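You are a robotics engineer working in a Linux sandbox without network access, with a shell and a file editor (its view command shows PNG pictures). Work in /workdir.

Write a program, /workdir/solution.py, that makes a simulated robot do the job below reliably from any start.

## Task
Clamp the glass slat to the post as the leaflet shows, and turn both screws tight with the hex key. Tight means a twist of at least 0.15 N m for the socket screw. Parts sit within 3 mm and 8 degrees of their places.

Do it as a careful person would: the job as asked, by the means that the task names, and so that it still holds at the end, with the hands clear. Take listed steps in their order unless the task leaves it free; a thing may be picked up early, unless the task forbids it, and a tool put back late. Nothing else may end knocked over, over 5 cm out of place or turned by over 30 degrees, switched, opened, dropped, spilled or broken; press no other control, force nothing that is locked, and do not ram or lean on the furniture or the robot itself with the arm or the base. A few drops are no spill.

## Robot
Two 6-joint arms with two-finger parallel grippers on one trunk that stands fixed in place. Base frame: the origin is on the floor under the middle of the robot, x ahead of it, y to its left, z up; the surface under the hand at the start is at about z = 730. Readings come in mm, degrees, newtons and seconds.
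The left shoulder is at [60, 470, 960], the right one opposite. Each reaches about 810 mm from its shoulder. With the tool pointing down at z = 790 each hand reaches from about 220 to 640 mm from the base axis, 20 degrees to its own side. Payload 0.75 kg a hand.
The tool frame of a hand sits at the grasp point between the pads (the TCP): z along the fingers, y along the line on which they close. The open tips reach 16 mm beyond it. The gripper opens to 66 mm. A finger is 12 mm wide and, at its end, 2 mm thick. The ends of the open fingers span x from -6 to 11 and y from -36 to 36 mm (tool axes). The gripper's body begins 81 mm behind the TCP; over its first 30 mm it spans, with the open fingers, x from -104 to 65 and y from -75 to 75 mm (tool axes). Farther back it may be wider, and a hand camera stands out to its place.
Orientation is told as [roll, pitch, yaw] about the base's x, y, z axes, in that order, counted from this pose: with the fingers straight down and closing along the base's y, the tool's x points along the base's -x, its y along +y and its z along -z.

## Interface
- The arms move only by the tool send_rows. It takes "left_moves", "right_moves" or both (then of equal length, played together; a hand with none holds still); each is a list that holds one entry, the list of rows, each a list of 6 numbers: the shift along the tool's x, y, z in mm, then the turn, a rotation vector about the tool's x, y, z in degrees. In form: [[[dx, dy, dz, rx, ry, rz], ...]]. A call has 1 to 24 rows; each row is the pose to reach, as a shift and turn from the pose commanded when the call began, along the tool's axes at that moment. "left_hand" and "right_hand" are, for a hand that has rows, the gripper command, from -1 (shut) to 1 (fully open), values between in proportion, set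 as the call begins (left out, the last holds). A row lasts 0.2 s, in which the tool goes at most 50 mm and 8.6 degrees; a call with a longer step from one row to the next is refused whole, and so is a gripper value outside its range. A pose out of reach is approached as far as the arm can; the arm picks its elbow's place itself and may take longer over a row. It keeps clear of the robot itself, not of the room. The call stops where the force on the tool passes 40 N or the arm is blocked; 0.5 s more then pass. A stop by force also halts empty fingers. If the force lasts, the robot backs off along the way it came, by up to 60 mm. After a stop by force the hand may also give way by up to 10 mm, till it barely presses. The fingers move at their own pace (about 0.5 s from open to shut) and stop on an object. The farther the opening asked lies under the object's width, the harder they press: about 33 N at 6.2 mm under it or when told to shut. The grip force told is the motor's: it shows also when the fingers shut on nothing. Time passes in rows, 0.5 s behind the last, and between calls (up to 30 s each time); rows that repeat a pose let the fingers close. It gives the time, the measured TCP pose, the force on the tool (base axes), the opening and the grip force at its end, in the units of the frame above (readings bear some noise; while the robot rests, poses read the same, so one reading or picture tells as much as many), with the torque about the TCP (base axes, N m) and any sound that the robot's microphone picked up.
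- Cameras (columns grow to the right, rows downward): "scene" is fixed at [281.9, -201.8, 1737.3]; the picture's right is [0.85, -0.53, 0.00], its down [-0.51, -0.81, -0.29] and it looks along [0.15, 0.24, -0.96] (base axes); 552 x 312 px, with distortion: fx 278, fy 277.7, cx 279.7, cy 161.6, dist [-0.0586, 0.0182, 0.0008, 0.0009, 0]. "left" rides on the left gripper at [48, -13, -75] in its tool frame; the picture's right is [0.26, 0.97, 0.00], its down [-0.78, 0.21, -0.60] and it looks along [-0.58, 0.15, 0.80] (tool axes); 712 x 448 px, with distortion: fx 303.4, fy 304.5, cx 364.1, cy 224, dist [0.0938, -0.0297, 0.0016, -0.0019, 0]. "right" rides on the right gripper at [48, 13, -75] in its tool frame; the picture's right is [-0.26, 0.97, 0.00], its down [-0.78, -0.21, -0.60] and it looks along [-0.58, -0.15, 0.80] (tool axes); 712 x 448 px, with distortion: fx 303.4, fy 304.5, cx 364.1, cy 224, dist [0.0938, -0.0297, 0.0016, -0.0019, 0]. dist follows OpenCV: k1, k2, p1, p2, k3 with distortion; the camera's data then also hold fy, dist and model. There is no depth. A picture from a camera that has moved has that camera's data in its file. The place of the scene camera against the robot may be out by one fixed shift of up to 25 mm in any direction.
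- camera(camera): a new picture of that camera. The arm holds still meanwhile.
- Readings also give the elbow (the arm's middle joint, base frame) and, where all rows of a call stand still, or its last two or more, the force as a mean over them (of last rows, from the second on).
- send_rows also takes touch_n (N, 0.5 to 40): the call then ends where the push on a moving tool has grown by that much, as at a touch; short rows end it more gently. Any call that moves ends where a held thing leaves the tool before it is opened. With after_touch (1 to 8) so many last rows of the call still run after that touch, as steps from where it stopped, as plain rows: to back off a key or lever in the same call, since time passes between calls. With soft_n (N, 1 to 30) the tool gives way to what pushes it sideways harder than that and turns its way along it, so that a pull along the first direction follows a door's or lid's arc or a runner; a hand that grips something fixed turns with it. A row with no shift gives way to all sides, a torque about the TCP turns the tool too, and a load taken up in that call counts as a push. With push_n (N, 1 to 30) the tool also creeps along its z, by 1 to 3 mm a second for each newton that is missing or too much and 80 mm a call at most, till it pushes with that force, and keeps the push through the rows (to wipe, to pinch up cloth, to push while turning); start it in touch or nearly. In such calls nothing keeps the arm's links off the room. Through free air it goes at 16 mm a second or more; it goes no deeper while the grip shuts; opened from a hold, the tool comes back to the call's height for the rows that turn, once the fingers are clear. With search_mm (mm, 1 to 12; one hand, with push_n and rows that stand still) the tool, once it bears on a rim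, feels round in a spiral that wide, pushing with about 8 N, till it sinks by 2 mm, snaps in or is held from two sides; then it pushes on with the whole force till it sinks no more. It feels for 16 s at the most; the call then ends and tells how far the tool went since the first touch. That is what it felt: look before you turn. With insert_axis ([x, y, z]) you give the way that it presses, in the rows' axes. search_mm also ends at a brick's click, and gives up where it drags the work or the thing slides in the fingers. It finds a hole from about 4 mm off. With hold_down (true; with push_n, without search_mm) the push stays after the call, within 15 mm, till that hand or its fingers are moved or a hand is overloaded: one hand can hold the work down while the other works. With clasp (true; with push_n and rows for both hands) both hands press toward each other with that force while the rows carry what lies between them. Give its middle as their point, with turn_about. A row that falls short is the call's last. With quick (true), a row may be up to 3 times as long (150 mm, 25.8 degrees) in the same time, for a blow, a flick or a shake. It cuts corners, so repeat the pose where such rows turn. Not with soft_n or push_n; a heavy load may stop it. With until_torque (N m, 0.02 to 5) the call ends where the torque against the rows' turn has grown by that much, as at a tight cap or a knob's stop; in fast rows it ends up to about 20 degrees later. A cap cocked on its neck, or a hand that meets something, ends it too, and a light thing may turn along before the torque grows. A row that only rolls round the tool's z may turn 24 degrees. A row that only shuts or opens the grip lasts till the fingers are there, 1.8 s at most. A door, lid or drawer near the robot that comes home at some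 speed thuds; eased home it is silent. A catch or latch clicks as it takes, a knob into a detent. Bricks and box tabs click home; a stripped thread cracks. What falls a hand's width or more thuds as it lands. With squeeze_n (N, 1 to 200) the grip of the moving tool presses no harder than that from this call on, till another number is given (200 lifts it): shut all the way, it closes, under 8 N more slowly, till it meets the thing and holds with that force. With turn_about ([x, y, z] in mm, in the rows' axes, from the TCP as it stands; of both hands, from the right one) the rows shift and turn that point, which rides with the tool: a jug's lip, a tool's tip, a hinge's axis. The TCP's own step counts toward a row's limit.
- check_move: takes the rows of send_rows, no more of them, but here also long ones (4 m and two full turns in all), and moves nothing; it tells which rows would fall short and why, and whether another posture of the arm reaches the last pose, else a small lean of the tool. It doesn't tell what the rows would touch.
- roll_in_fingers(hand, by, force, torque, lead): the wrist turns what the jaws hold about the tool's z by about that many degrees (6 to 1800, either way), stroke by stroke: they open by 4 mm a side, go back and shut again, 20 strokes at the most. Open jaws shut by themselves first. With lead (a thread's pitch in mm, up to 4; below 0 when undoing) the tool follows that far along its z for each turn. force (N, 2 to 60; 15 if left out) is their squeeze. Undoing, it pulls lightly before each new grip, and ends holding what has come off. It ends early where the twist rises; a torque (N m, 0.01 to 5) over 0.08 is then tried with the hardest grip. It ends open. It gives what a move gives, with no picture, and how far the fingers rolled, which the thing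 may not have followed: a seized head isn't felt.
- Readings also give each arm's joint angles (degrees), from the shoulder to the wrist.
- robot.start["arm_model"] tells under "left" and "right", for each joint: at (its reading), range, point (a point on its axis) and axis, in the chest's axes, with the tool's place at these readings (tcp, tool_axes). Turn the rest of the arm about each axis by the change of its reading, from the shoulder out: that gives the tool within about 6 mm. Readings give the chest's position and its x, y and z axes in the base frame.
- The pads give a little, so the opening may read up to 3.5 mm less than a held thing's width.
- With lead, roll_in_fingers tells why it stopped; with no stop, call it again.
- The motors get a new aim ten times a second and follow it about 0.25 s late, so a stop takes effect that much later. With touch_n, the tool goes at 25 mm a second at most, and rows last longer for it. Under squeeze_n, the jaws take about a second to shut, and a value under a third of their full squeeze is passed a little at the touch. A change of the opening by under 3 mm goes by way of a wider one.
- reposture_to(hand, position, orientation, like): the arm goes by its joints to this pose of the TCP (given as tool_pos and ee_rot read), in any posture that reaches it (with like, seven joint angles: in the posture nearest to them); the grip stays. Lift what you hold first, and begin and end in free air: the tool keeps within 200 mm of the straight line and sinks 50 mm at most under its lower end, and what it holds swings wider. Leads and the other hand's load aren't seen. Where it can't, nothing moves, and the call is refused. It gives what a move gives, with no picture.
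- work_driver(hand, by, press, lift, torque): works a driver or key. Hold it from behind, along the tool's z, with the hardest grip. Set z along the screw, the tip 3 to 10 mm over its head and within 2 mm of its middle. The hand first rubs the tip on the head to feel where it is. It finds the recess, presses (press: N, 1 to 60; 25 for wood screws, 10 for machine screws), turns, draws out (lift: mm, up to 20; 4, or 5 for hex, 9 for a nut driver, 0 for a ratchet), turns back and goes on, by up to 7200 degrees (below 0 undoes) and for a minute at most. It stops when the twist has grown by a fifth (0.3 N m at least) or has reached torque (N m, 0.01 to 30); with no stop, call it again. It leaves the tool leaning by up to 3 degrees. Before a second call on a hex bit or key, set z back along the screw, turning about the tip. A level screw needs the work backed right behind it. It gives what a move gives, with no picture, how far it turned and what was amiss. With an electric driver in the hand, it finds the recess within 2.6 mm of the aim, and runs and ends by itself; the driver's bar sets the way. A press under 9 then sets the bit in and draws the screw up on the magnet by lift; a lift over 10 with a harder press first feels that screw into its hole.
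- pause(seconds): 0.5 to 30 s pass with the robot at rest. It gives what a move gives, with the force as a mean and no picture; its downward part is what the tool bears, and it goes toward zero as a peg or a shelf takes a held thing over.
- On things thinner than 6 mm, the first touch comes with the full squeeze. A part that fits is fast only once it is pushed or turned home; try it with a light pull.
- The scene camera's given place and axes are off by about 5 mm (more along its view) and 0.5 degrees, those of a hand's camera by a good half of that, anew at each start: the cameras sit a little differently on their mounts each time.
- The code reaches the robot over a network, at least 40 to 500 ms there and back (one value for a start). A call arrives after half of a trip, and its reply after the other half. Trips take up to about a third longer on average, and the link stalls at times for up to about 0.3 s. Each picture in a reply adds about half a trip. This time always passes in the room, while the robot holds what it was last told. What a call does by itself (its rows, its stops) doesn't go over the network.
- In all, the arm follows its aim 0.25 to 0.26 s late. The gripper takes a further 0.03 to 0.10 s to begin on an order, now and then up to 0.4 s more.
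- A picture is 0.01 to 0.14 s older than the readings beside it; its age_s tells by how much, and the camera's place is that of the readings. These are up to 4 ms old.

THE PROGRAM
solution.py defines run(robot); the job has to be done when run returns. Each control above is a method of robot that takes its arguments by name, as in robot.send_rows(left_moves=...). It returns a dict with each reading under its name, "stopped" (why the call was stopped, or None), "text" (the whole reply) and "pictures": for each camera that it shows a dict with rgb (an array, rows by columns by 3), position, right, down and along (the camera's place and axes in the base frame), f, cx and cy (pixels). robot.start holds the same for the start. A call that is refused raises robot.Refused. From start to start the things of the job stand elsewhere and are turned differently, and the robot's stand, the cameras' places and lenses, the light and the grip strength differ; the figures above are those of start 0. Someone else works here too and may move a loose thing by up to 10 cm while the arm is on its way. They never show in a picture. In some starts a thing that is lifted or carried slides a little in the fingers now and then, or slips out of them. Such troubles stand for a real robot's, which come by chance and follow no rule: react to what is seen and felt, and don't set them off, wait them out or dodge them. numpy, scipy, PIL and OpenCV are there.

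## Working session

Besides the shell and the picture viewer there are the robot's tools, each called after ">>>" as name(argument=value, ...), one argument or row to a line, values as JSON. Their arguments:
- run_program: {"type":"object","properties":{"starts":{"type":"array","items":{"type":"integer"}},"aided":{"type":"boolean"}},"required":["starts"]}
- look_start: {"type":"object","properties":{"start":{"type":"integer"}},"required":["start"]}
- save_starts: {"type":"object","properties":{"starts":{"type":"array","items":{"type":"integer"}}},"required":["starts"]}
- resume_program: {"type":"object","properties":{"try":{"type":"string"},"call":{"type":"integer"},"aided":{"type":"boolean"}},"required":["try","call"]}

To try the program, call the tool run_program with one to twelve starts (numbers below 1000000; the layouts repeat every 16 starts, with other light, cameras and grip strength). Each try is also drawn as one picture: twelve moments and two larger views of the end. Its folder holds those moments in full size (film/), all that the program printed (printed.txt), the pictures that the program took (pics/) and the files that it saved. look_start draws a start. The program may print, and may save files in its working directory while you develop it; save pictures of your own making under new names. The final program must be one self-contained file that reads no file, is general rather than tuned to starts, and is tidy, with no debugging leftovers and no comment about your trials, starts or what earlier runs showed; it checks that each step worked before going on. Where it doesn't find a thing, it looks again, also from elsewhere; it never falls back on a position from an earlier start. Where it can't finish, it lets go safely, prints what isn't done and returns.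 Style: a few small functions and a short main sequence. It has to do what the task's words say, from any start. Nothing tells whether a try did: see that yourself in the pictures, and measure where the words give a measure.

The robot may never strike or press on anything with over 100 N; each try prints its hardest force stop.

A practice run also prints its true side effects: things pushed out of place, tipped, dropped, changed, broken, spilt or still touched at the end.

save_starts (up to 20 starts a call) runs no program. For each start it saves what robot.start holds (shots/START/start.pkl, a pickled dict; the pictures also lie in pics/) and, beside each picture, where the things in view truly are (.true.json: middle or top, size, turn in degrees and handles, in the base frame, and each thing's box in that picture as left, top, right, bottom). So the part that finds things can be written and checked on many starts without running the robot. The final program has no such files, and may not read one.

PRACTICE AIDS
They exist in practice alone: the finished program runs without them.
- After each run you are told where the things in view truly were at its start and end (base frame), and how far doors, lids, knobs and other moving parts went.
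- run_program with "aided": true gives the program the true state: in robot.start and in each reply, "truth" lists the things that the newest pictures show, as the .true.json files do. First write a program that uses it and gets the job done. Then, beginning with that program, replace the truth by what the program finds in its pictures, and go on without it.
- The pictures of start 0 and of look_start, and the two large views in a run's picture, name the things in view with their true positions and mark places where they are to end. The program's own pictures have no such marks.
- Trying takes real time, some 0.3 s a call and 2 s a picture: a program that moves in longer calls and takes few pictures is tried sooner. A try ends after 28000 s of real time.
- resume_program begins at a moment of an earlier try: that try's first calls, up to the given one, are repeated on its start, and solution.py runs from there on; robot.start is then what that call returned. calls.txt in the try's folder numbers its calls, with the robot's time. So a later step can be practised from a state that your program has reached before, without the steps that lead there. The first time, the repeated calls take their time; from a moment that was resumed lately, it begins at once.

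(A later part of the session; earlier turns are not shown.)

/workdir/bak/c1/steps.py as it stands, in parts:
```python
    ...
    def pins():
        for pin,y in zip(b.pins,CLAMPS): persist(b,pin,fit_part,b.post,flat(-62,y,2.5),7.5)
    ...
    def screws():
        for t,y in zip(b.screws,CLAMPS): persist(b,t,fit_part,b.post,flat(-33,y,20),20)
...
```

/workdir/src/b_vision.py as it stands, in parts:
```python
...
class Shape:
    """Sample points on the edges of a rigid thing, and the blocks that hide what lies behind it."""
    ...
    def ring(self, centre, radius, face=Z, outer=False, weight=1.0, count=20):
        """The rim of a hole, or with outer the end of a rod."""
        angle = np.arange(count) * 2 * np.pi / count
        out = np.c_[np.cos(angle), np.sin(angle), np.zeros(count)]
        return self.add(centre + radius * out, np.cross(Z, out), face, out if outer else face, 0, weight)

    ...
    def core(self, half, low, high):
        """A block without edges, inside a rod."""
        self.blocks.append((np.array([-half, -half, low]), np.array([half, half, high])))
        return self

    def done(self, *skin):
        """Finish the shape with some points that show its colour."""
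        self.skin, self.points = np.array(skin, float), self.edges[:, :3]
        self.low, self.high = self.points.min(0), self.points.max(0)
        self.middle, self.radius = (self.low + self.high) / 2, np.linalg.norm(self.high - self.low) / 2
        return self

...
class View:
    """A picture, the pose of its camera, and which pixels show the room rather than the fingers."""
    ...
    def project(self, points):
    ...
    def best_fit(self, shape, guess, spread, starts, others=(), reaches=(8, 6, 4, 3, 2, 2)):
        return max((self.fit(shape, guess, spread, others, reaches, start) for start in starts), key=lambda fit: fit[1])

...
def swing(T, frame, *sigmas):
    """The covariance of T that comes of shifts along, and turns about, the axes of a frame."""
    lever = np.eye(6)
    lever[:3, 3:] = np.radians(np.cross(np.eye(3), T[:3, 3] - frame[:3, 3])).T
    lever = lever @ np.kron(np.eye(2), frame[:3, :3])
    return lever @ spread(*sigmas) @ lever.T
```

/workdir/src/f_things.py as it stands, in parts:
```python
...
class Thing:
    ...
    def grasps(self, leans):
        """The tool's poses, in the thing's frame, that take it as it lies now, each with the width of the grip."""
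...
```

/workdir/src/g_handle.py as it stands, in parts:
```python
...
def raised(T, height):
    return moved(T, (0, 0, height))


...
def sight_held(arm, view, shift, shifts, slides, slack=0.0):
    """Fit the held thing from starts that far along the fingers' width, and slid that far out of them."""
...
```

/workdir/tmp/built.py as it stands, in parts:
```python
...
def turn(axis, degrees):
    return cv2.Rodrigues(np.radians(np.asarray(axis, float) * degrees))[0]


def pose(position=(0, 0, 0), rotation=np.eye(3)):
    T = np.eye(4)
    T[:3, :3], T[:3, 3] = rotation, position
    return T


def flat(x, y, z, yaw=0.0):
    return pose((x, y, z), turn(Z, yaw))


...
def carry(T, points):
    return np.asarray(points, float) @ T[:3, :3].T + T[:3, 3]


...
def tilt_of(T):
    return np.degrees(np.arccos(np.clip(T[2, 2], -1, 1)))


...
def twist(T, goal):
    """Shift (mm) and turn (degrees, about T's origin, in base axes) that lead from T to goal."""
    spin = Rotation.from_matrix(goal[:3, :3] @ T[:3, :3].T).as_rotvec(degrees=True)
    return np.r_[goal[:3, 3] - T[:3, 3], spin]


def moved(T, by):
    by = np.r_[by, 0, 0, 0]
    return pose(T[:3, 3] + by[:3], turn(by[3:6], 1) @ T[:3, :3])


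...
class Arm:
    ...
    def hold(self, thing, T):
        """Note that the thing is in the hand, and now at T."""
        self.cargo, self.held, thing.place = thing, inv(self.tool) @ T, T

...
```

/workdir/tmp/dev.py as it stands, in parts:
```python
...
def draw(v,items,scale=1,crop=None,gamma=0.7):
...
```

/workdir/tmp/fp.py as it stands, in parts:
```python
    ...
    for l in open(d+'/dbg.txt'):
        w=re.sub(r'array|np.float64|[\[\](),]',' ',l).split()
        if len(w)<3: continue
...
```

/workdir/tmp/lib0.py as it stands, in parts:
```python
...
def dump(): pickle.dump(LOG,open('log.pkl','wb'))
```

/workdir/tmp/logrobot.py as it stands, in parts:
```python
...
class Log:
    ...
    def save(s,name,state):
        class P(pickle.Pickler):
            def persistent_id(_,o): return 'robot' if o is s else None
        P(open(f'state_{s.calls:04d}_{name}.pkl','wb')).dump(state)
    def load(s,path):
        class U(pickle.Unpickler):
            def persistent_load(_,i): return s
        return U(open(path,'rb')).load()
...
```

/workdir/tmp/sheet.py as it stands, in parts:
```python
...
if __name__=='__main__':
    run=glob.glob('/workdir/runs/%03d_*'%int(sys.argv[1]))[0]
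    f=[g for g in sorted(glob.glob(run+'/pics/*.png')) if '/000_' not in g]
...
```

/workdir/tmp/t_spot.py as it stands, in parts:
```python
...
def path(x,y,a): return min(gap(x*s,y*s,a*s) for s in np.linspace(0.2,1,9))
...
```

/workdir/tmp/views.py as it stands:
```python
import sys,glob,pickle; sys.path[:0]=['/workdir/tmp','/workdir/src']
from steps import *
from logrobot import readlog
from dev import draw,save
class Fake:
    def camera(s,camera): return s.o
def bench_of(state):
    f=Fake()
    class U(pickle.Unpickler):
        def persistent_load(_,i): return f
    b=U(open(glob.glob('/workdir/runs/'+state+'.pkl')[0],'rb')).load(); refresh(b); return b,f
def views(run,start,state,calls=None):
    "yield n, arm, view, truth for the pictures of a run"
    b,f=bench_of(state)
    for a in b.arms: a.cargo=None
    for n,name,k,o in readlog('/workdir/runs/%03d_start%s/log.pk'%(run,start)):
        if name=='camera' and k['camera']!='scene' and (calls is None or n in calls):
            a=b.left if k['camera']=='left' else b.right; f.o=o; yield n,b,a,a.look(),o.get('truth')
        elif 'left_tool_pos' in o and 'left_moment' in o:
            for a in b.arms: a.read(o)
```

View /workdir/tmp/b.png

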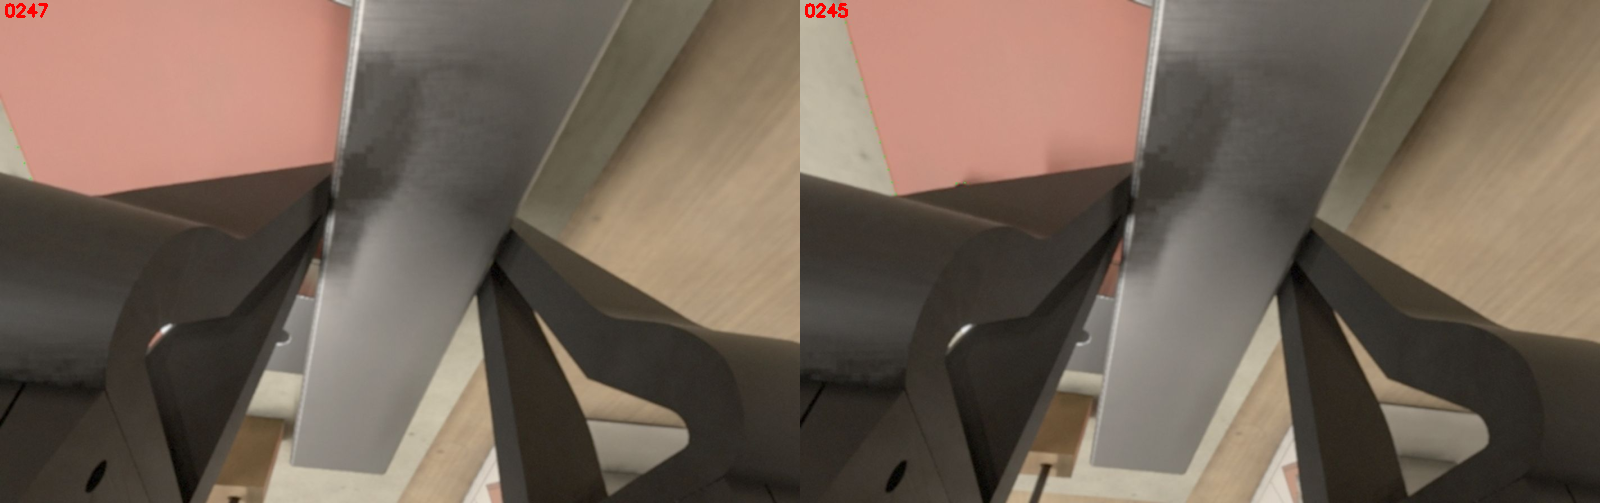

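View /workdir/tmp/a.png

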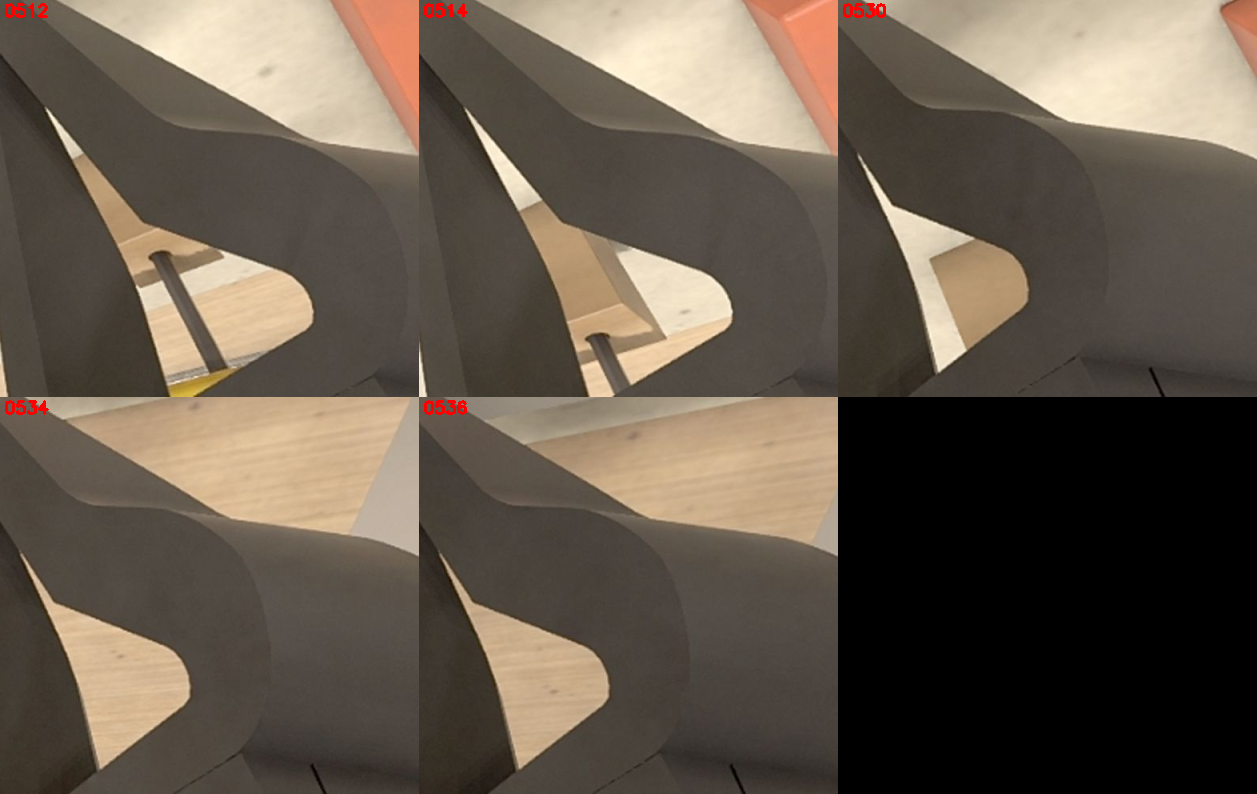

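```bash
cd /workdir; cat tmp/vs.py; python3 tmp/vs.py 42 43 0512,0514,0530,0534h,0536h,0551 3 200 130 500 400 1.4
```

```text
import sys,glob,cv2,numpy as np
# vs.py RUN start list cols [x0 y0 x1 y1] [scale]
d=glob.glob('/workdir/runs/%03d_start%s'%(int(sys.argv[1]),sys.argv[2]))[0]; idx=sys.argv[3].split(','); cols=int(sys.argv[4])
c=[2*int(x) for x in sys.argv[5:9]] or [0,0,1424,896]; k=float(sys.argv[9]) if len(sys.argv)>9 else min(1,1600/cols/(c[2]-c[0]))
ims=[]
for i in idx:
    f=sorted(glob.glob(f'{d}/v*{i}*.jpg'))[0]; im=cv2.resize(cv2.imread(f)[c[1]:c[3],c[0]:c[2]],None,fx=k,fy=k,interpolation=cv2.INTER_AREA); cv2.putText(im,f.split('/')[-1][1:-4],(4,16),0,.55,(0,0,255),2); ims.append(im)
h,w=ims[0].shape[:2]; W=np.zeros((h*((len(ims)+cols-1)//cols),w*cols,3),np.uint8)
for j,i in enumerate(ims): W[j//cols*h:j//cols*h+i.shape[0],j%cols*w:j%cols*w+i.shape[1]]=i[:h,:w]
cv2.imwrite('/workdir/tmp/a.png',W)
```

View /workdir/tmp/a.png

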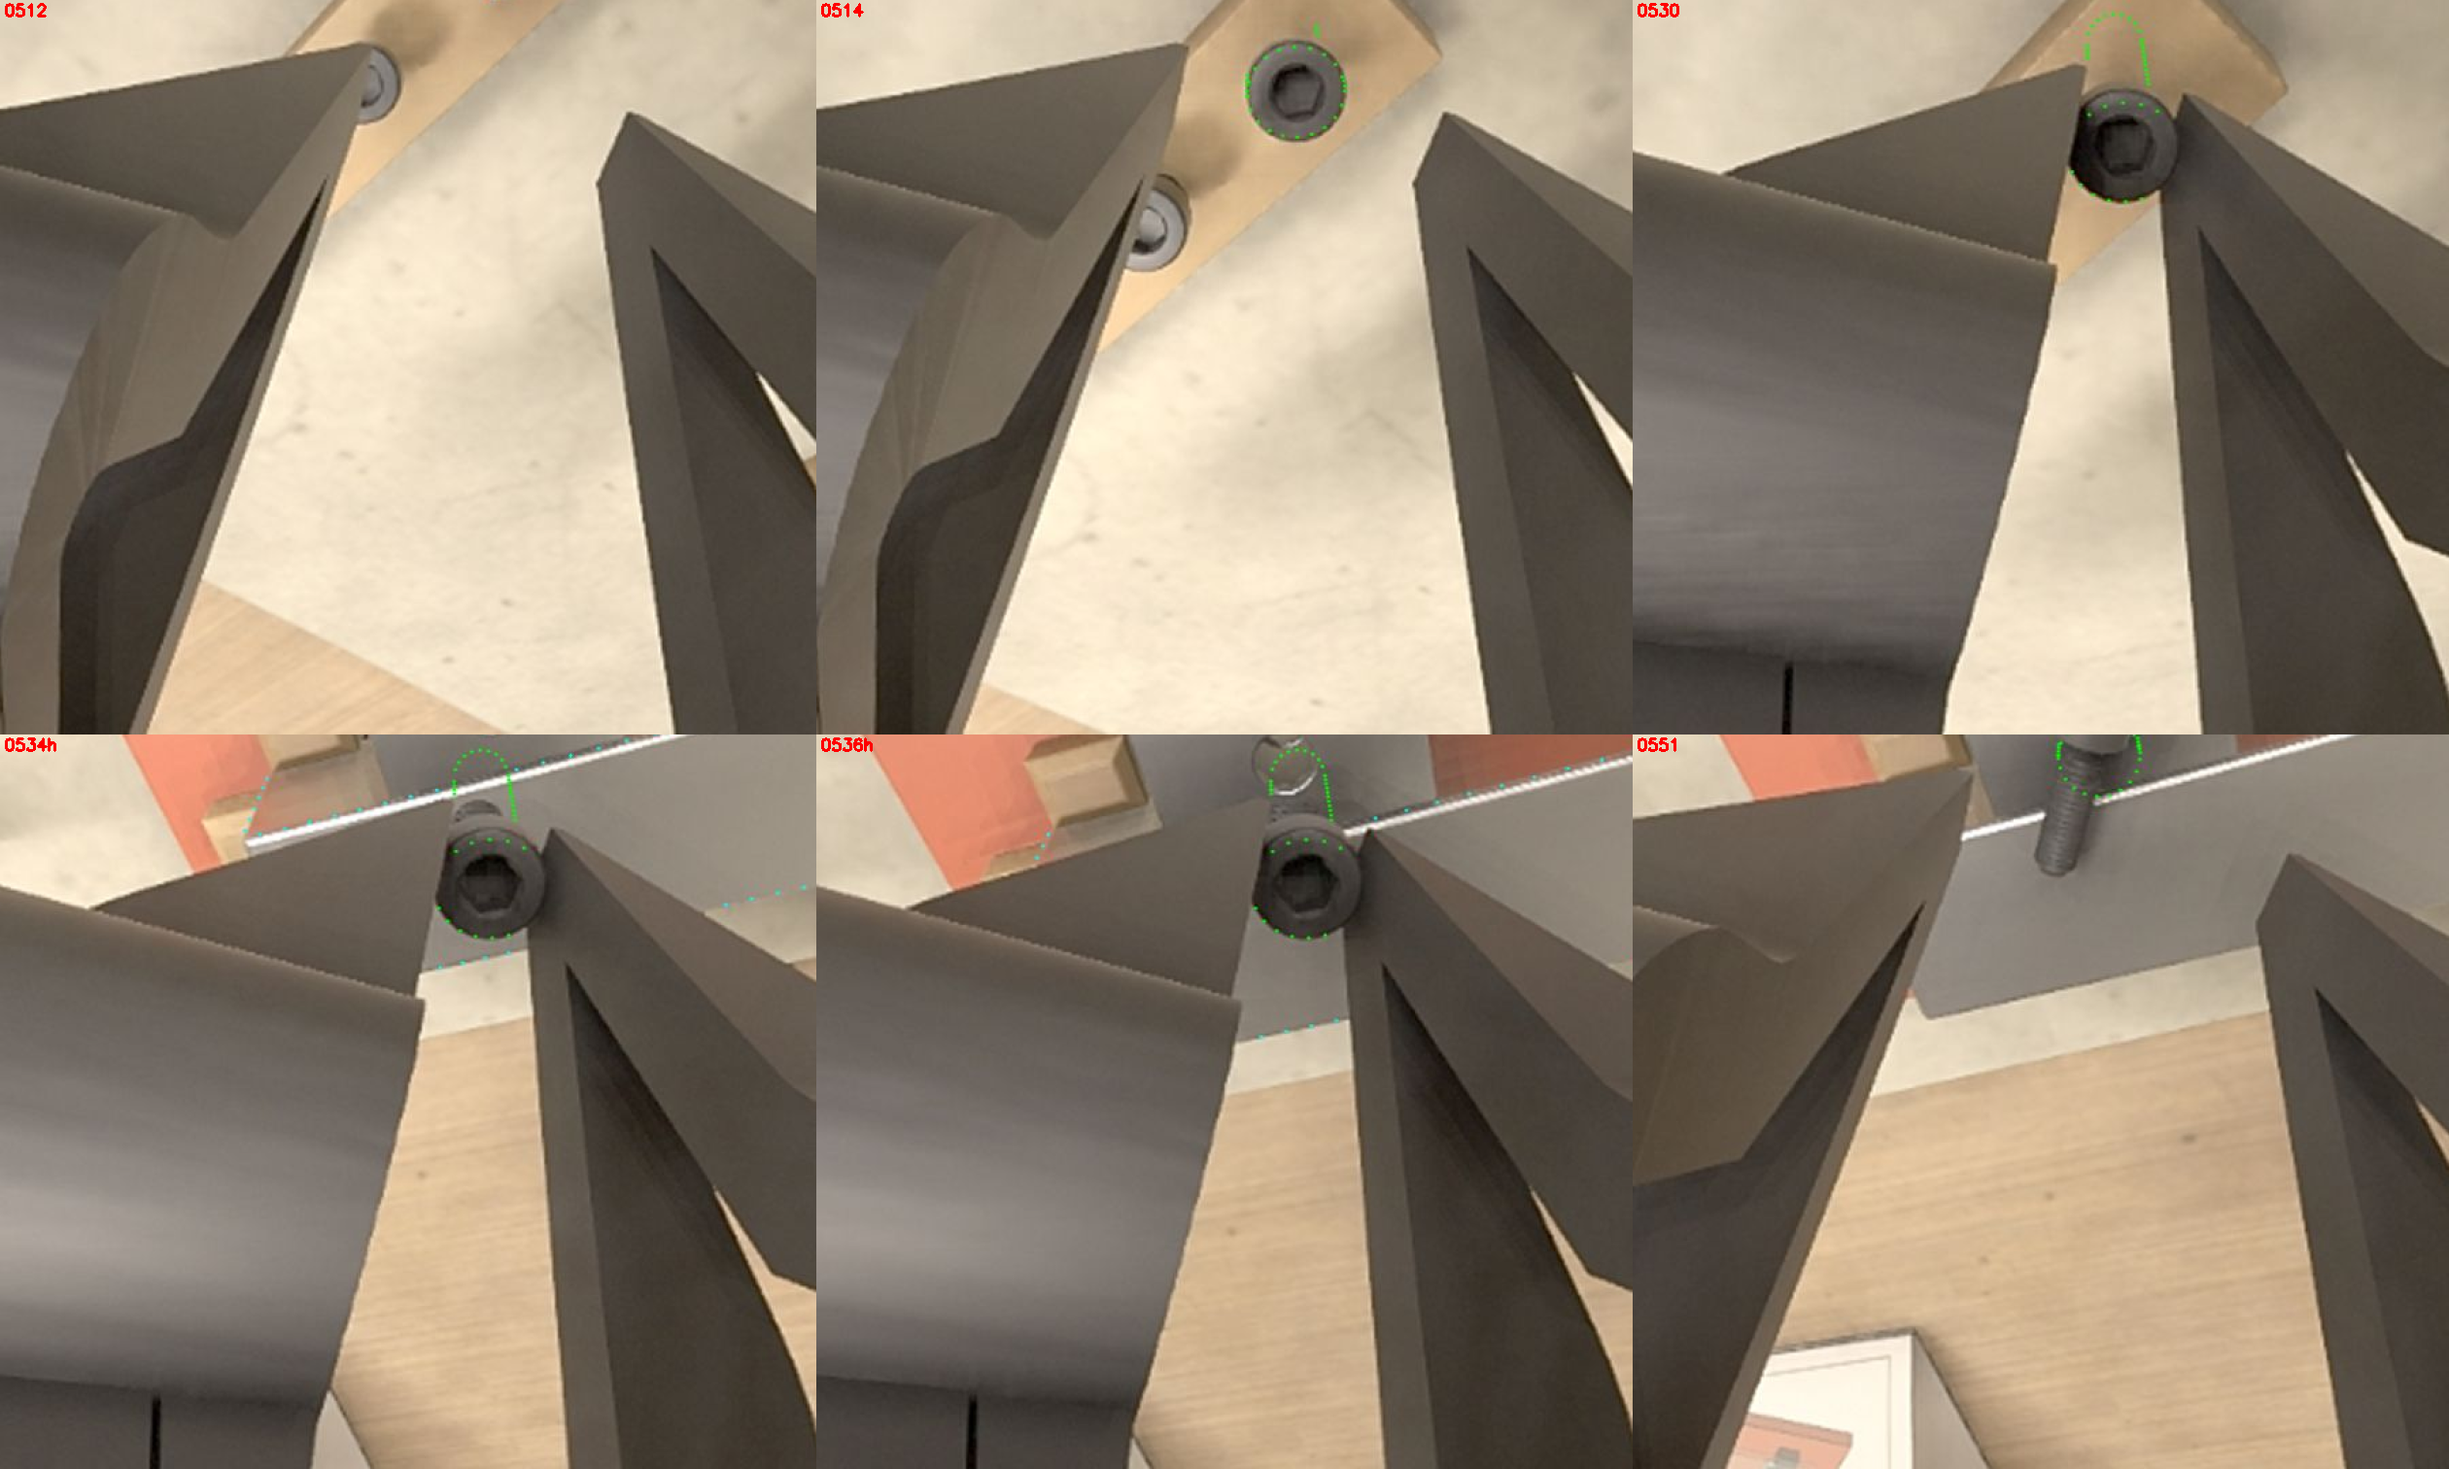

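```bash
cd /workdir; cat tmp/harv.py; cat tmp/ev.py; cat tmp/dev.py | head -40; python3 - <<'EOF'
import sys; sys.path[:0]=['/workdir/tmp','/workdir/src']
import pickle
f=open('runs/042_start43/log.pk','rb')
while True:
    n,name,k,o=pickle.load(f)
    if n==534:
        print([t for t in o['truth'] if 'screw' in t['name']]); break
EOF
```

```text
"""collect survey views of aided runs with the true things in the program's frame -> tmp/harv.pk"""
import sys,glob,pickle; sys.path[:0]=['/workdir/tmp','/workdir/src']
from views import *
def true_things(T,b):
    "set b's things from truth list T (latest entries), in the program's frame"
    by=lambda n:[t for t in T if n in t['name'] and 'centre' in t]
    j=by('jig')[0]; M=b.jig.place@inv(flat(*j['centre'][:2],BOARD,j['yaw']+90)); out={}
    def P(t,z,off=pose()): return M@flat(*t['centre'][:2],z,t['yaw']+90)@off
    out['post']=[P(t,BOARD,flat(29,0,0)) for t in by('clamp post')]; out['glass']=[P(t,BOARD+12) for t in by('glass')]
    out['pin']=[P(t,BOARD) for t in by('pin') if 'jig' not in t['name']]; out['screw']=[P(t,BOARD) for t in by('screw')]
    out['pad']=[P(t,BOARD+8) for t in by('rubber pad')]; out['cover']=[P(t,t['centre'][2]-9,flat(16.5,0,0)@b.covers[0].rest) for t in by('cover')]
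    return out
if __name__=='__main__':
  data=[]
  for d in sorted(glob.glob('/workdir/runs/04[01]_*')):
    run,s=int(d.split('/')[-1][:3]),int(d.split('start')[1]); st=glob.glob(d+'/state_*found.pkl')
    if not st: continue
    last=int(st[0].split('_')[-2]); first=min(int(l[1:].split(']')[0]) for l in open(d+'/dbg.txt') if ' find ' in l)
    T=[]; V=[]
    for n,name,k,o in readlog(d+'/log.pk'):
        if n>last: break
        for t in o.get('truth') or []:
            if 'centre' in t and not any(u['name']==t['name'] and np.hypot(*np.subtract(u['centre'],t['centre'])[:2])<6 for u in T): T.append(t)
    for n,b,a,v,tr in views(run,s,'%03d_start%d/state_*found'%(run,s),range(first,last+1)):
        V.append((n,dict(rgb=v.rgb.astype(np.uint8),f=v.focal[0],fy=v.focal[1],cx=v.centre[0],cy=v.centre[1],dist=v.dist,right=X,down=Y,along=Z),v.camera,v.free))
        if n>=last: break
    tt=true_things(T,b); data.append((run,s,tt,V)); print(run,s,len(V),{k:len(v) for k,v in tt.items()},[ (t.name,np.round(min(np.linalg.norm((t.place-p)[:2,3]) for p in tt[t.name]))) for t in (*b.pins,*b.screws,*b.covers,b.post,b.glass,*b.pads) if t.place is not None and min(np.linalg.norm((t.place-p)[:2,3]) for p in tt[t.name])>4])
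  pickle.dump(data,open('/workdir/tmp/harv.pk','wb'))
import sys,pickle,time,collections; sys.path[:0]=['/workdir/tmp','/workdir/src']
from views import *
data=pickle.load(open('/workdir/tmp/harv.pk','rb')); part=int(sys.argv[1]); mode=sys.argv[2]; names=sys.argv[3:]
res=collections.defaultdict(list); rng=np.random.default_rng(0); keep=[]
for run,s,tt,V in data[part::2]:
    b,f=bench_of('%03d_start%d/state_*found'%(run,s))
    groups=dict(pin=b.pins,screw=b.screws,pad=b.pads,cover=b.covers,post=[b.post],glass=[b.glass]); order=['post','pin','screw','glass','pad','cover']
    for n,p,cam,free in V[::(1 if mode=='usual' else 5)]:
        v=View({**p,'position':cam[:3,3]},cam); v.free=free; mid=v.on_plane([[356,150]],BOARD)[0]
        for name in names:
            for k,g in groups.items():
                for t,P in zip(g,tt[k]): t.place=moved(P,np.r_[rng.normal(0,1,2),0]) if mode!='usual' or order.index(k)<=order.index(name) else None
            g=groups[name]; th=g[0]; truthT=tt[name][0]; th.place=None
            if mode=='usual' and not min(np.hypot(*(carry(b.board,(x,y,0))-mid)[:2]) for x,y in th.haunts)<130: continue
            st=[(BOARD+th.level,False)] if mode=='usual' else [(l,ly) for l in {BOARD+th.level,TABLE,BOARD,BOARD+18} for ly in {False,th.shape in LYING}]
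            t0=time.time(); T,m=b.recognise(v,th,mid,150,st); res[name,'time'].append(time.time()-t0)
            if T is None: continue
            c=carry(T,th.shape.middle); ok=np.linalg.norm((c-carry(truthT,th.shape.middle))[:2])<12 and tilt_of(T)<60
            d=np.linalg.norm(c-cam[:3,3]); near='near' if d<215+th.shape.radius else 'far'
            res[name,near,bool(ok)].append((int(100*m),f'{s}:{n}'))
            if not ok and m>th.sure-.1: keep.append((m,name,s,n,draw(v,[(th.shape,T)],2),v.project(c)))
for k in sorted(res,key=str):
    if k[1]=='time': print(k,np.round(np.mean(res[k]),1))
    elif k[2]: print(k,len(res[k]),*[m for m,_ in sorted(res[k])][:26])
    else: print(k,len(res[k]),*[f'{m}@{w}' for m,w in sorted(res[k])[::-1][:7]])
pickle.dump(keep,open(f'/workdir/tmp/keep{part}.pk','wb'))
import sys,pickle,glob,json
sys.path.insert(0,'/workdir/src')
from b_vision import *
np.set_printoptions(suppress=True,precision=2,linewidth=200)
def draw(v,items,scale=1,crop=None,gamma=0.7):
    im=(255*(v.rgb/255.)**gamma).astype(np.uint8)
    x0,y0=0,0
    if crop: x0,y0=crop[:2]; im=im[crop[1]:crop[3],crop[0]:crop[2]]
    im=cv2.resize(im,None,fx=scale,fy=scale,interpolation=cv2.INTER_CUBIC)
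    cols=[(0,255,0),(0,255,255),(255,0,255),(255,255,0),(0,128,255)]
    for j,it in enumerate(items):
        _,px,n,w=v.edges_of(*it)
        for p in px: cv2.circle(im,tuple(np.int32(((p-[x0,y0]+.5)*scale-.5)*16)),10 if scale<3 else 16,cols[j%5],-1,cv2.LINE_AA,4)
    return im
def save(ims,cols=2,name='/workdir/tmp/a.png'):
    h=max(i.shape[0] for i in ims); w=max(i.shape[1] for i in ims)
    W=np.zeros((h*((len(ims)+cols-1)//cols),w*cols,3),np.uint8)
    for k,i in enumerate(ims): W[k//cols*h:k//cols*h+i.shape[0],k%cols*w:k%cols*w+i.shape[1]]=i
    cv2.imwrite(name,W[...,::-1])
def toolpose(st,s): return pose(st[s+'_tool_pos'],Rotation.from_euler('xyz',st[s+'_ee_rot'],degrees=True).as_matrix()@np.diag([-1.,1,-1]))
def logpics(path):
    log=pickle.load(open(path,'rb')); out=[]
    if isinstance(log[0],dict): return [(L['side'],L['state'],L['pic'],L['truth']) for L in log]
    st=log[0][2]
    for n,k,o,note in log:
        if n=='camera': out.append((k['camera'],st,o['pictures'][k['camera']],o.get('truth')))
        elif 'left_tool_pos' in o: st=o
    return out
MOUNT={s:pose((48,sg*13,-75),Rotation.from_euler('ZXZ',[-90+sg*14.84,36.62,180],degrees=True).as_matrix()) for s,sg in (('left',-1),('right',1))}
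def finger_shape(w):
    S=Shape()
    for sg in (-1,1):
        y=sg*w/2
        S.line((8.5,y,15.2),(-1.2,y,15.2),X,X,count=8,weight=2)
        S.line((-1.2,y,15.2),(-19.2,y+sg*4.96,-35),X,X,count=25)
        S.line((8.5,y+sg*2.3,15.2),(16.1,y+sg*18.1,-22),X,X,count=25)
    return S
def mount(st,side):
    v=View(st['pictures'][side],MOUNT[side]); S=finger_shape(st[side+'_width'])
    T,q=v.fit(S,np.eye(4),spread(3,3,3,.3,.3,.3),start=v.sweep(S,np.eye(4),reach=26))
[{'name': 'socket screw', 'centre': [301.0, 107.0, 759.0], 'size': [13.0, 13.0, 34.0], 'yaw': 53.0, 'tilt': 19, 'foot_top_z': [741.0, 777.0]}, {'name': 'socket screw', 'centre': [514.0, 291.0, 847.0], 'size': [13.0, 13.0, 34.0], 'yaw': 176.0, 'tilt': 14, 'foot_top_z': [829.0, 866.0]}]
```

```bash
cd /workdir; cat > tmp/hh.py <<'EOF'
"""harvest hold views of pins and screws -> tmp/hold.pk"""
import sys,glob,pickle,re; sys.path[:0]=['/workdir/tmp','/workdir/src']
from views import *
data=[]
for run in map(int,sys.argv[1:]):
  for d in sorted(glob.glob('/workdir/runs/%03d_*'%run)):
    s=int(d.split('start')[1])
    if not glob.glob(d+'/state_*slid.pkl'): continue
    want={}; off=None
    for l in open(d+'/dbg.txt'):
        w=re.sub(r'[\[\](),]',' ',l).split()
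        if len(w)<3: continue
        if w[1]=='gripped': off=np.array(w[-3:],float)
        if w[1]=='hold' and w[2] in('pin','screw'): want[int(w[0])]=(w[2],off,float(w[3]),float(w[4]))
    for n,b,a,v,tr in views(run,s,'%03d_start%d/state_*slid'%(run,s),set(want)):
        name,off,m0,m1=want[n]; tip=carry(a.tool,TIP)
        t=min([t for t in tr if name in t['name'] and 'jig' not in t['name']],key=lambda t:np.linalg.norm(t['centre']-tip),default=None)
        if t is None or tilt_of(a.tool)<172: continue
        data.append((s,n,name,off,m0,m1,t['tilt'],a.tool,dict(rgb=v.rgb.astype(np.uint8),f=v.focal[0],fy=v.focal[1],cx=v.centre[0],cy=v.centre[1],dist=v.dist,right=X,down=Y,along=Z),v.camera,v.free,a.width))
pickle.dump(data,open('/workdir/tmp/hold.pk','wb')); print(len(data))
EOF
python3 tmp/hh.py 42
cat > tmp/hv.py <<'EOF'
import sys,pickle; sys.path[:0]=['/workdir/tmp','/workdir/src']
from views import *
data=pickle.load(open('/workdir/tmp/hold.pk','rb'))
b,f=bench_of('042_start43/state_*slid')
class A: pass
for kind in ('screw','pin'):
  out=[]
  for s,n,name,off,m0,m1,tilt,tool,p,cam,free,w in data:
    if name!=kind: continue
    v=View({**p,'position':cam[:3,3]},cam); v.free=free
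    th=b.screws[0] if name=='screw' else b.pins[0]; th.place=pose()
    grip=th.grasps([0])[0][0]; held=moved(inv(grip),off); a=A(); a.tool=tool; a.cargo=th; th.place=tool@held
    across=tool[:3,1]; tips=flat(*carry(tool,TIP),np.degrees(np.arctan2(-across[0],across[1])))
    base=sight_held(a,v,.3,[0],[0])
    fits=[]
    for slid in (0,4,8):
        g=raised(th.place,-slid)
        starts=[tips@pose((x,0,0),turn(Y,pitch))@inv(tips)@g for x in (0,) for pitch in (-20,-10,0,10,20)]
        fits.append(v.best_fit(th.shape,g,swing(g,tips,1,.3,2,.4,12,.6),starts,(),(8,6,4,3,2,2)))
    T,m=max(fits,key=lambda f:f[1]); d=inv(tips)@T@inv(th.place)@tips
    out.append((tilt,f'{s}:{n} t{tilt} {100*base[1]:.0f}>{100*m:.0f} p{twist(pose(),d)[4]:.0f} z{d[2,3]:.0f} tip{(inv(tips)@T)[0,3]-(inv(tips)@base[0])[0,3]:.1f}',m-base[1]))
  print(kind,len(out)); print(' | '.join(o[1] for o in sorted(out) if o[0]>3 or o[2]>.07))
EOF
python3 tmp/hv.py
```

```text
134
screw 94
39:583 t0 41>70 p2 z-3 tip-0.0 | 32:162 t1 58>75 p-1 z-0 tip0.1 | 32:164 t1 58>74 p-1 z-0 tip0.1 | 32:517 t1 44>62 p-3 z-0 tip1.3 | 32:583 t1 27>57 p-10 z-5 tip4.7 | 34:100 t1 56>78 p-2 z-2 tip1.2 | 34:140 t1 58>75 p-1 z-0 tip0.1 | 34:154 t1 62>77 p-6 z-5 tip1.8 | 34:98 t1 49>77 p-3 z-0 tip1.0 | 34:988 t1 60>77 p-2 z-0 tip1.1 | 34:990 t1 34>71 p-2 z-0 tip1.4 | 35:139 t1 62>79 p-2 z0 tip0.1 | 35:141 t1 66>77 p-1 z-0 tip0.1 | 37:136 t1 61>69 p-6 z-5 tip1.9 | 38:601 t1 45>68 p-6 z-5 tip2.5 | 40:135 t1 60>70 p-2 z-0 tip0.2 | 40:449 t1 40>65 p-7 z-6 tip3.1 | 42:488 t1 67>79 p-1 z0 tip0.7 | 42:490 t1 57>65 p-7 z-7 tip3.7 | 32:519 t2 31>60 p-8 z-5 tip3.3 | 34:156 t2 59>79 p-6 z-5 tip1.8 | 37:501 t2 55>68 p-3 z0 tip1.4 | 38:140 t2 61>70 p-1 z-2 tip1.3 | 38:603 t2 42>58 p-12 z-2 tip4.6 | 39:585 t2 38>66 p-1 z-1 tip-0.0 | 40:447 t2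 32>70 p-2 z-0 tip1.3 | 42:100 t2 52>68 p-7 z-5 tip2.2 | 42:102 t2 46>65 p-6 z-5 tip2.0 | 43:143 t2 65>73 p-1 z-0 tip0.1 | 45:125 t2 71>82 p7 z-2 tip-3.0 | 35:892 t3 44>55 p-5 z-8 tip2.4 | 36:546 t3 66>75 p1 z0 tip-0.2 | 37:503 t3 50>57 p-3 z1 tip1.6 | 32:581 t4 29>67 p-8 z-7 tip4.8 | 42:544 t6 49>56 p3 z-0 tip-1.2 | 42:546 t6 51>60 p7 z-2 tip-2.6 | 38:668 t7 52>74 p6 z-1 tip-2.5 | 38:670 t8 48>72 p8 z-1 tip-2.9 | 43:536 t13 33>61 p-16 z-5 tip9.1 | 43:534 t14 29>73 p-11 z1 tip5.1 | 43:616 t15 17>39 p-6 z-0 tip2.8 | 43:618 t15 15>57 p-16 z0 tip7.8 | 43:601 t17 25>59 p-14 z-8 tip8.3 | 43:603 t17 32>55 p-10 z1 tip5.0 | 45:816 t19 26>62 p-19 z-6 tip9.1 | 45:818 t19 25>45 p-8 z1 tip3.8
pin 40
35:337 t0 49>64 p3 z0 tip-0.5 | 38:287 t0 61>73 p1 z0 tip-0.2 | 38:319 t0 45>64 p2 z0 tip-0.4 | 40:246 t0 20>81 p9 z-2 tip-1.4 | 40:248 t0 22>81 p9 z-1 tip-1.4 | 43:283 t0 63>71 p2 z-2 tip0.6 | 45:324 t0 66>76 p1 z-2 tip0.6 | 35:313 t1 59>73 p2 z-0 tip-0.1 | 36:280 t1 45>58 p-4 z-3 tip1.7 | 35:339 t2 49>73 p3 z0 tip-0.6 | 38:321 t2 54>67 p2 z0 tip-0.4
```

```bash
cd /workdir; cat > tmp/hv2.py <<'EOF'
import sys,pickle; sys.path[:0]=['/workdir/tmp','/workdir/src']
from views import *
data=pickle.load(open('/workdir/tmp/hold.pk','rb'))
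b,f=bench_of('042_start43/state_*slid')
class A: pass
ims=[]
for s,n,name,off,m0,m1,tilt,tool,p,cam,free,w in data:
    if f'{s}:{n}' not in sys.argv[1:]: continue
    v=View({**p,'position':cam[:3,3]},cam); v.free=free
    th=b.screws[0] if name=='screw' else b.pins[0]; th.place=pose()
    grip=th.grasps([0])[0][0]; held=moved(inv(grip),off); a=A(); a.tool=tool; a.cargo=th; th.place=tool@held
    base=sight_held(a,v,.3,[0],[0]); c=np.int32(v.project(th.middle)); print(s,n,off,base[1],m0,m1)
    ims.append(draw(v,[(th.shape,base[0])],4,(c[0]-42,c[1]-45,c[0]+42,c[1]+65),.55))
save(ims,4)
EOF
python3 tmp/hv2.py 32:583 32:517 40:449 38:601 42:490 34:98 36:546 39:583
```

```text
32 517 [-1.89  0.1  -1.78] 0.4357315613643119 0.4 0.53
32 583 [-1.34  0.11 -1.02] 0.2736334477297284 0.47 0.48
34 98 [-0.69 -0.16 -1.24] 0.4856616059939067 0.61 0.69
36 546 [1.69 0.21 0.02] 0.6553665480830453 0.76 0.76
38 601 [-0.35 -0.01 -1.18] 0.44880451796398985 0.61 0.61
39 583 [-1.45 -0.07 -1.29] 0.40926772919728566 0.55 0.57
40 449 [-0.78 -0.04 -0.41] 0.4015819622976024 0.51 0.61
42 490 [-0.51  0.15 -0.28] 0.5666435728239458 0.63 0.63
```

View /workdir/tmp/a.png

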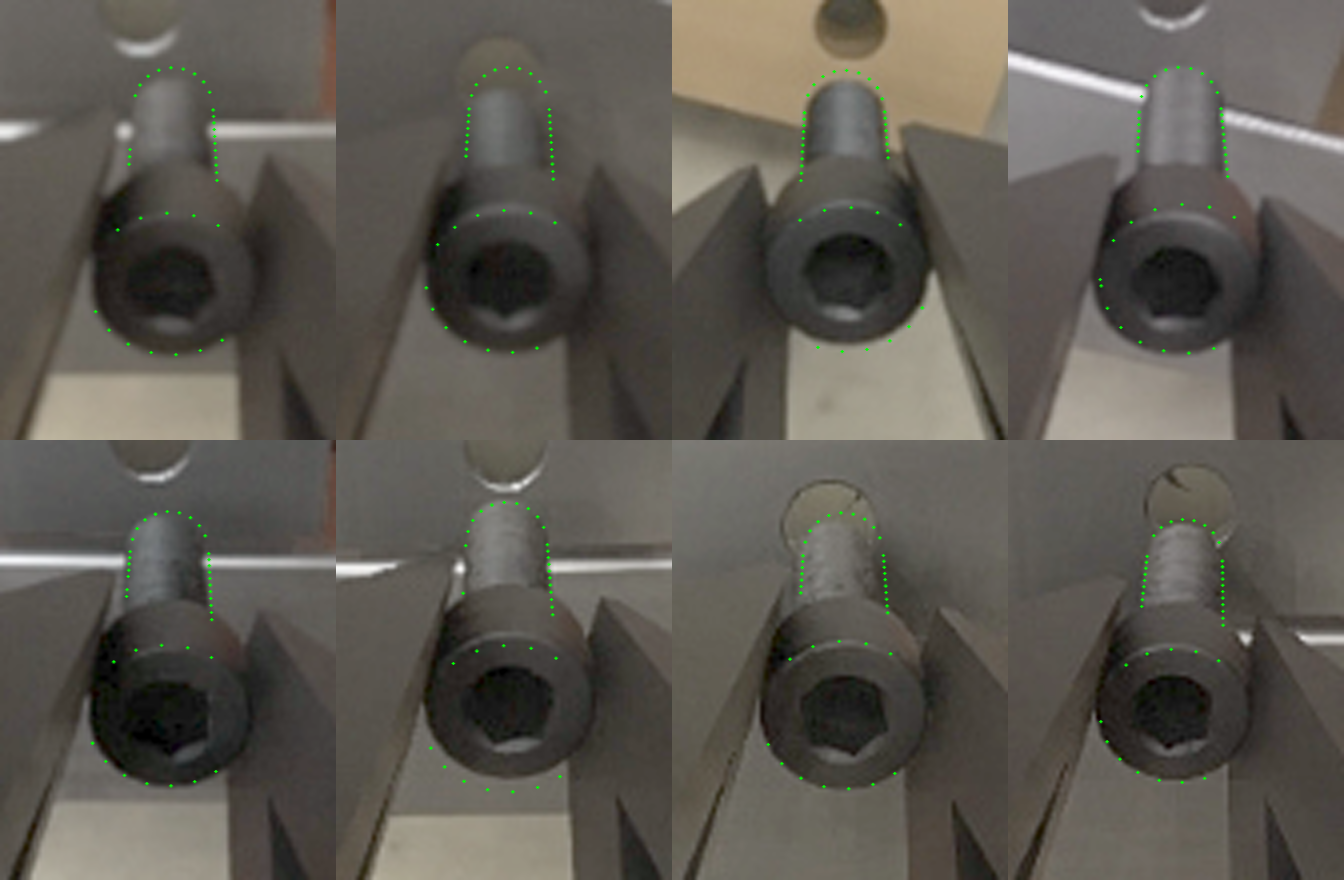

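```bash
cd /workdir; cat > tmp/hv3.py <<'EOF'
import sys,pickle; sys.path[:0]=['/workdir/tmp','/workdir/src']
from views import *
data=pickle.load(open('/workdir/tmp/hold.pk','rb'))
b,f=bench_of('042_start43/state_*slid')
D=[]
for s,n,name,off,m0,m1,tilt,tool,p,cam,free,w in data:
    if name!='screw' or tilt>2 or abs(off[2])>2: continue
    v=View({**p,'position':cam[:3,3]},cam); v.free=free
    th=b.screws[0]; th.place=pose(); g=tool@moved(inv(th.grasps([0])[0][0]),off); across=tool[:3,1]; tips=flat(*carry(tool,TIP),np.degrees(np.arctan2(-across[0],across[1])))
    D.append((v,g,tips))
def shape(r=3.9,top=6.3,under=6.4,uz=26,end=3.8,ez=.8,rec=3.3,w=1):
    S=Shape(1.5).rod(0,0,1,26,r).rod(0,0,26,34,6.4).ring((0,0,34),top,outer=True).ring((0,0,ez),end,-Z,True)
    if under: S.ring((0,0,uz),under,-Z,True)
    if rec: S.ring((0,0,34),rec,count=12,weight=w)
    return S.core(2.4,1.5,26.3).core(4.2,26.3,33.7).done((0,0,4))
def score(S):
    return np.mean([v.best_fit(S,g,swing(g,tips,1.5,.4,.5,.4,1.5,.6),[tips@pose((x,0,0))@inv(tips)@g for x in (-1,0,1)],(),(4,3,2,2))[1] for v,g,tips in D])
P=dict(r=3.9,top=6.3,under=6.4,uz=26,end=3.8,ez=.8,rec=3.3)
print(len(D),score(SCREW),score(shape(**P)))
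for it in range(2):
  for k,vals in dict(r=(3.3,3.5,3.7,3.9),top=(5.7,5.9,6.1,6.3,6.5),under=(6,6.2,6.4,6.6),end=(3,3.3,3.5,3.8),rec=(3,3.2,3.4,3.6)).items():
    sc=[score(shape(**{**P,k:x})) for x in vals]; P[k]=vals[int(np.argmax(sc))]; print(k,P[k],np.round(sc,3).tolist())
EOF
time python3 tmp/hv3.py
```

```text
70 0.6757933546963338 0.633775723402783
r 3.9 [0.599, 0.606, 0.623, 0.634]
top 6.3 [0.569, 0.595, 0.609, 0.634, 0.63]
under 6.4 [0.622, 0.633, 0.634, 0.62]
end 3.3 [0.641, 0.644, 0.643, 0.634]
rec 3.2 [0.615, 0.642, 0.63, 0.619]
r 3.9 [0.62, 0.62, 0.636, 0.642]
top 6.5 [0.576, 0.589, 0.616, 0.642, 0.644]
under 6.4 [0.638, 0.642, 0.644, 0.625]
end 3.3 [0.635, 0.644, 0.64, 0.632]
rec 3.2 [0.618, 0.644, 0.632, 0.608]
real	1m11.234s
user	1m9.210s
sys	0m2.177s
```

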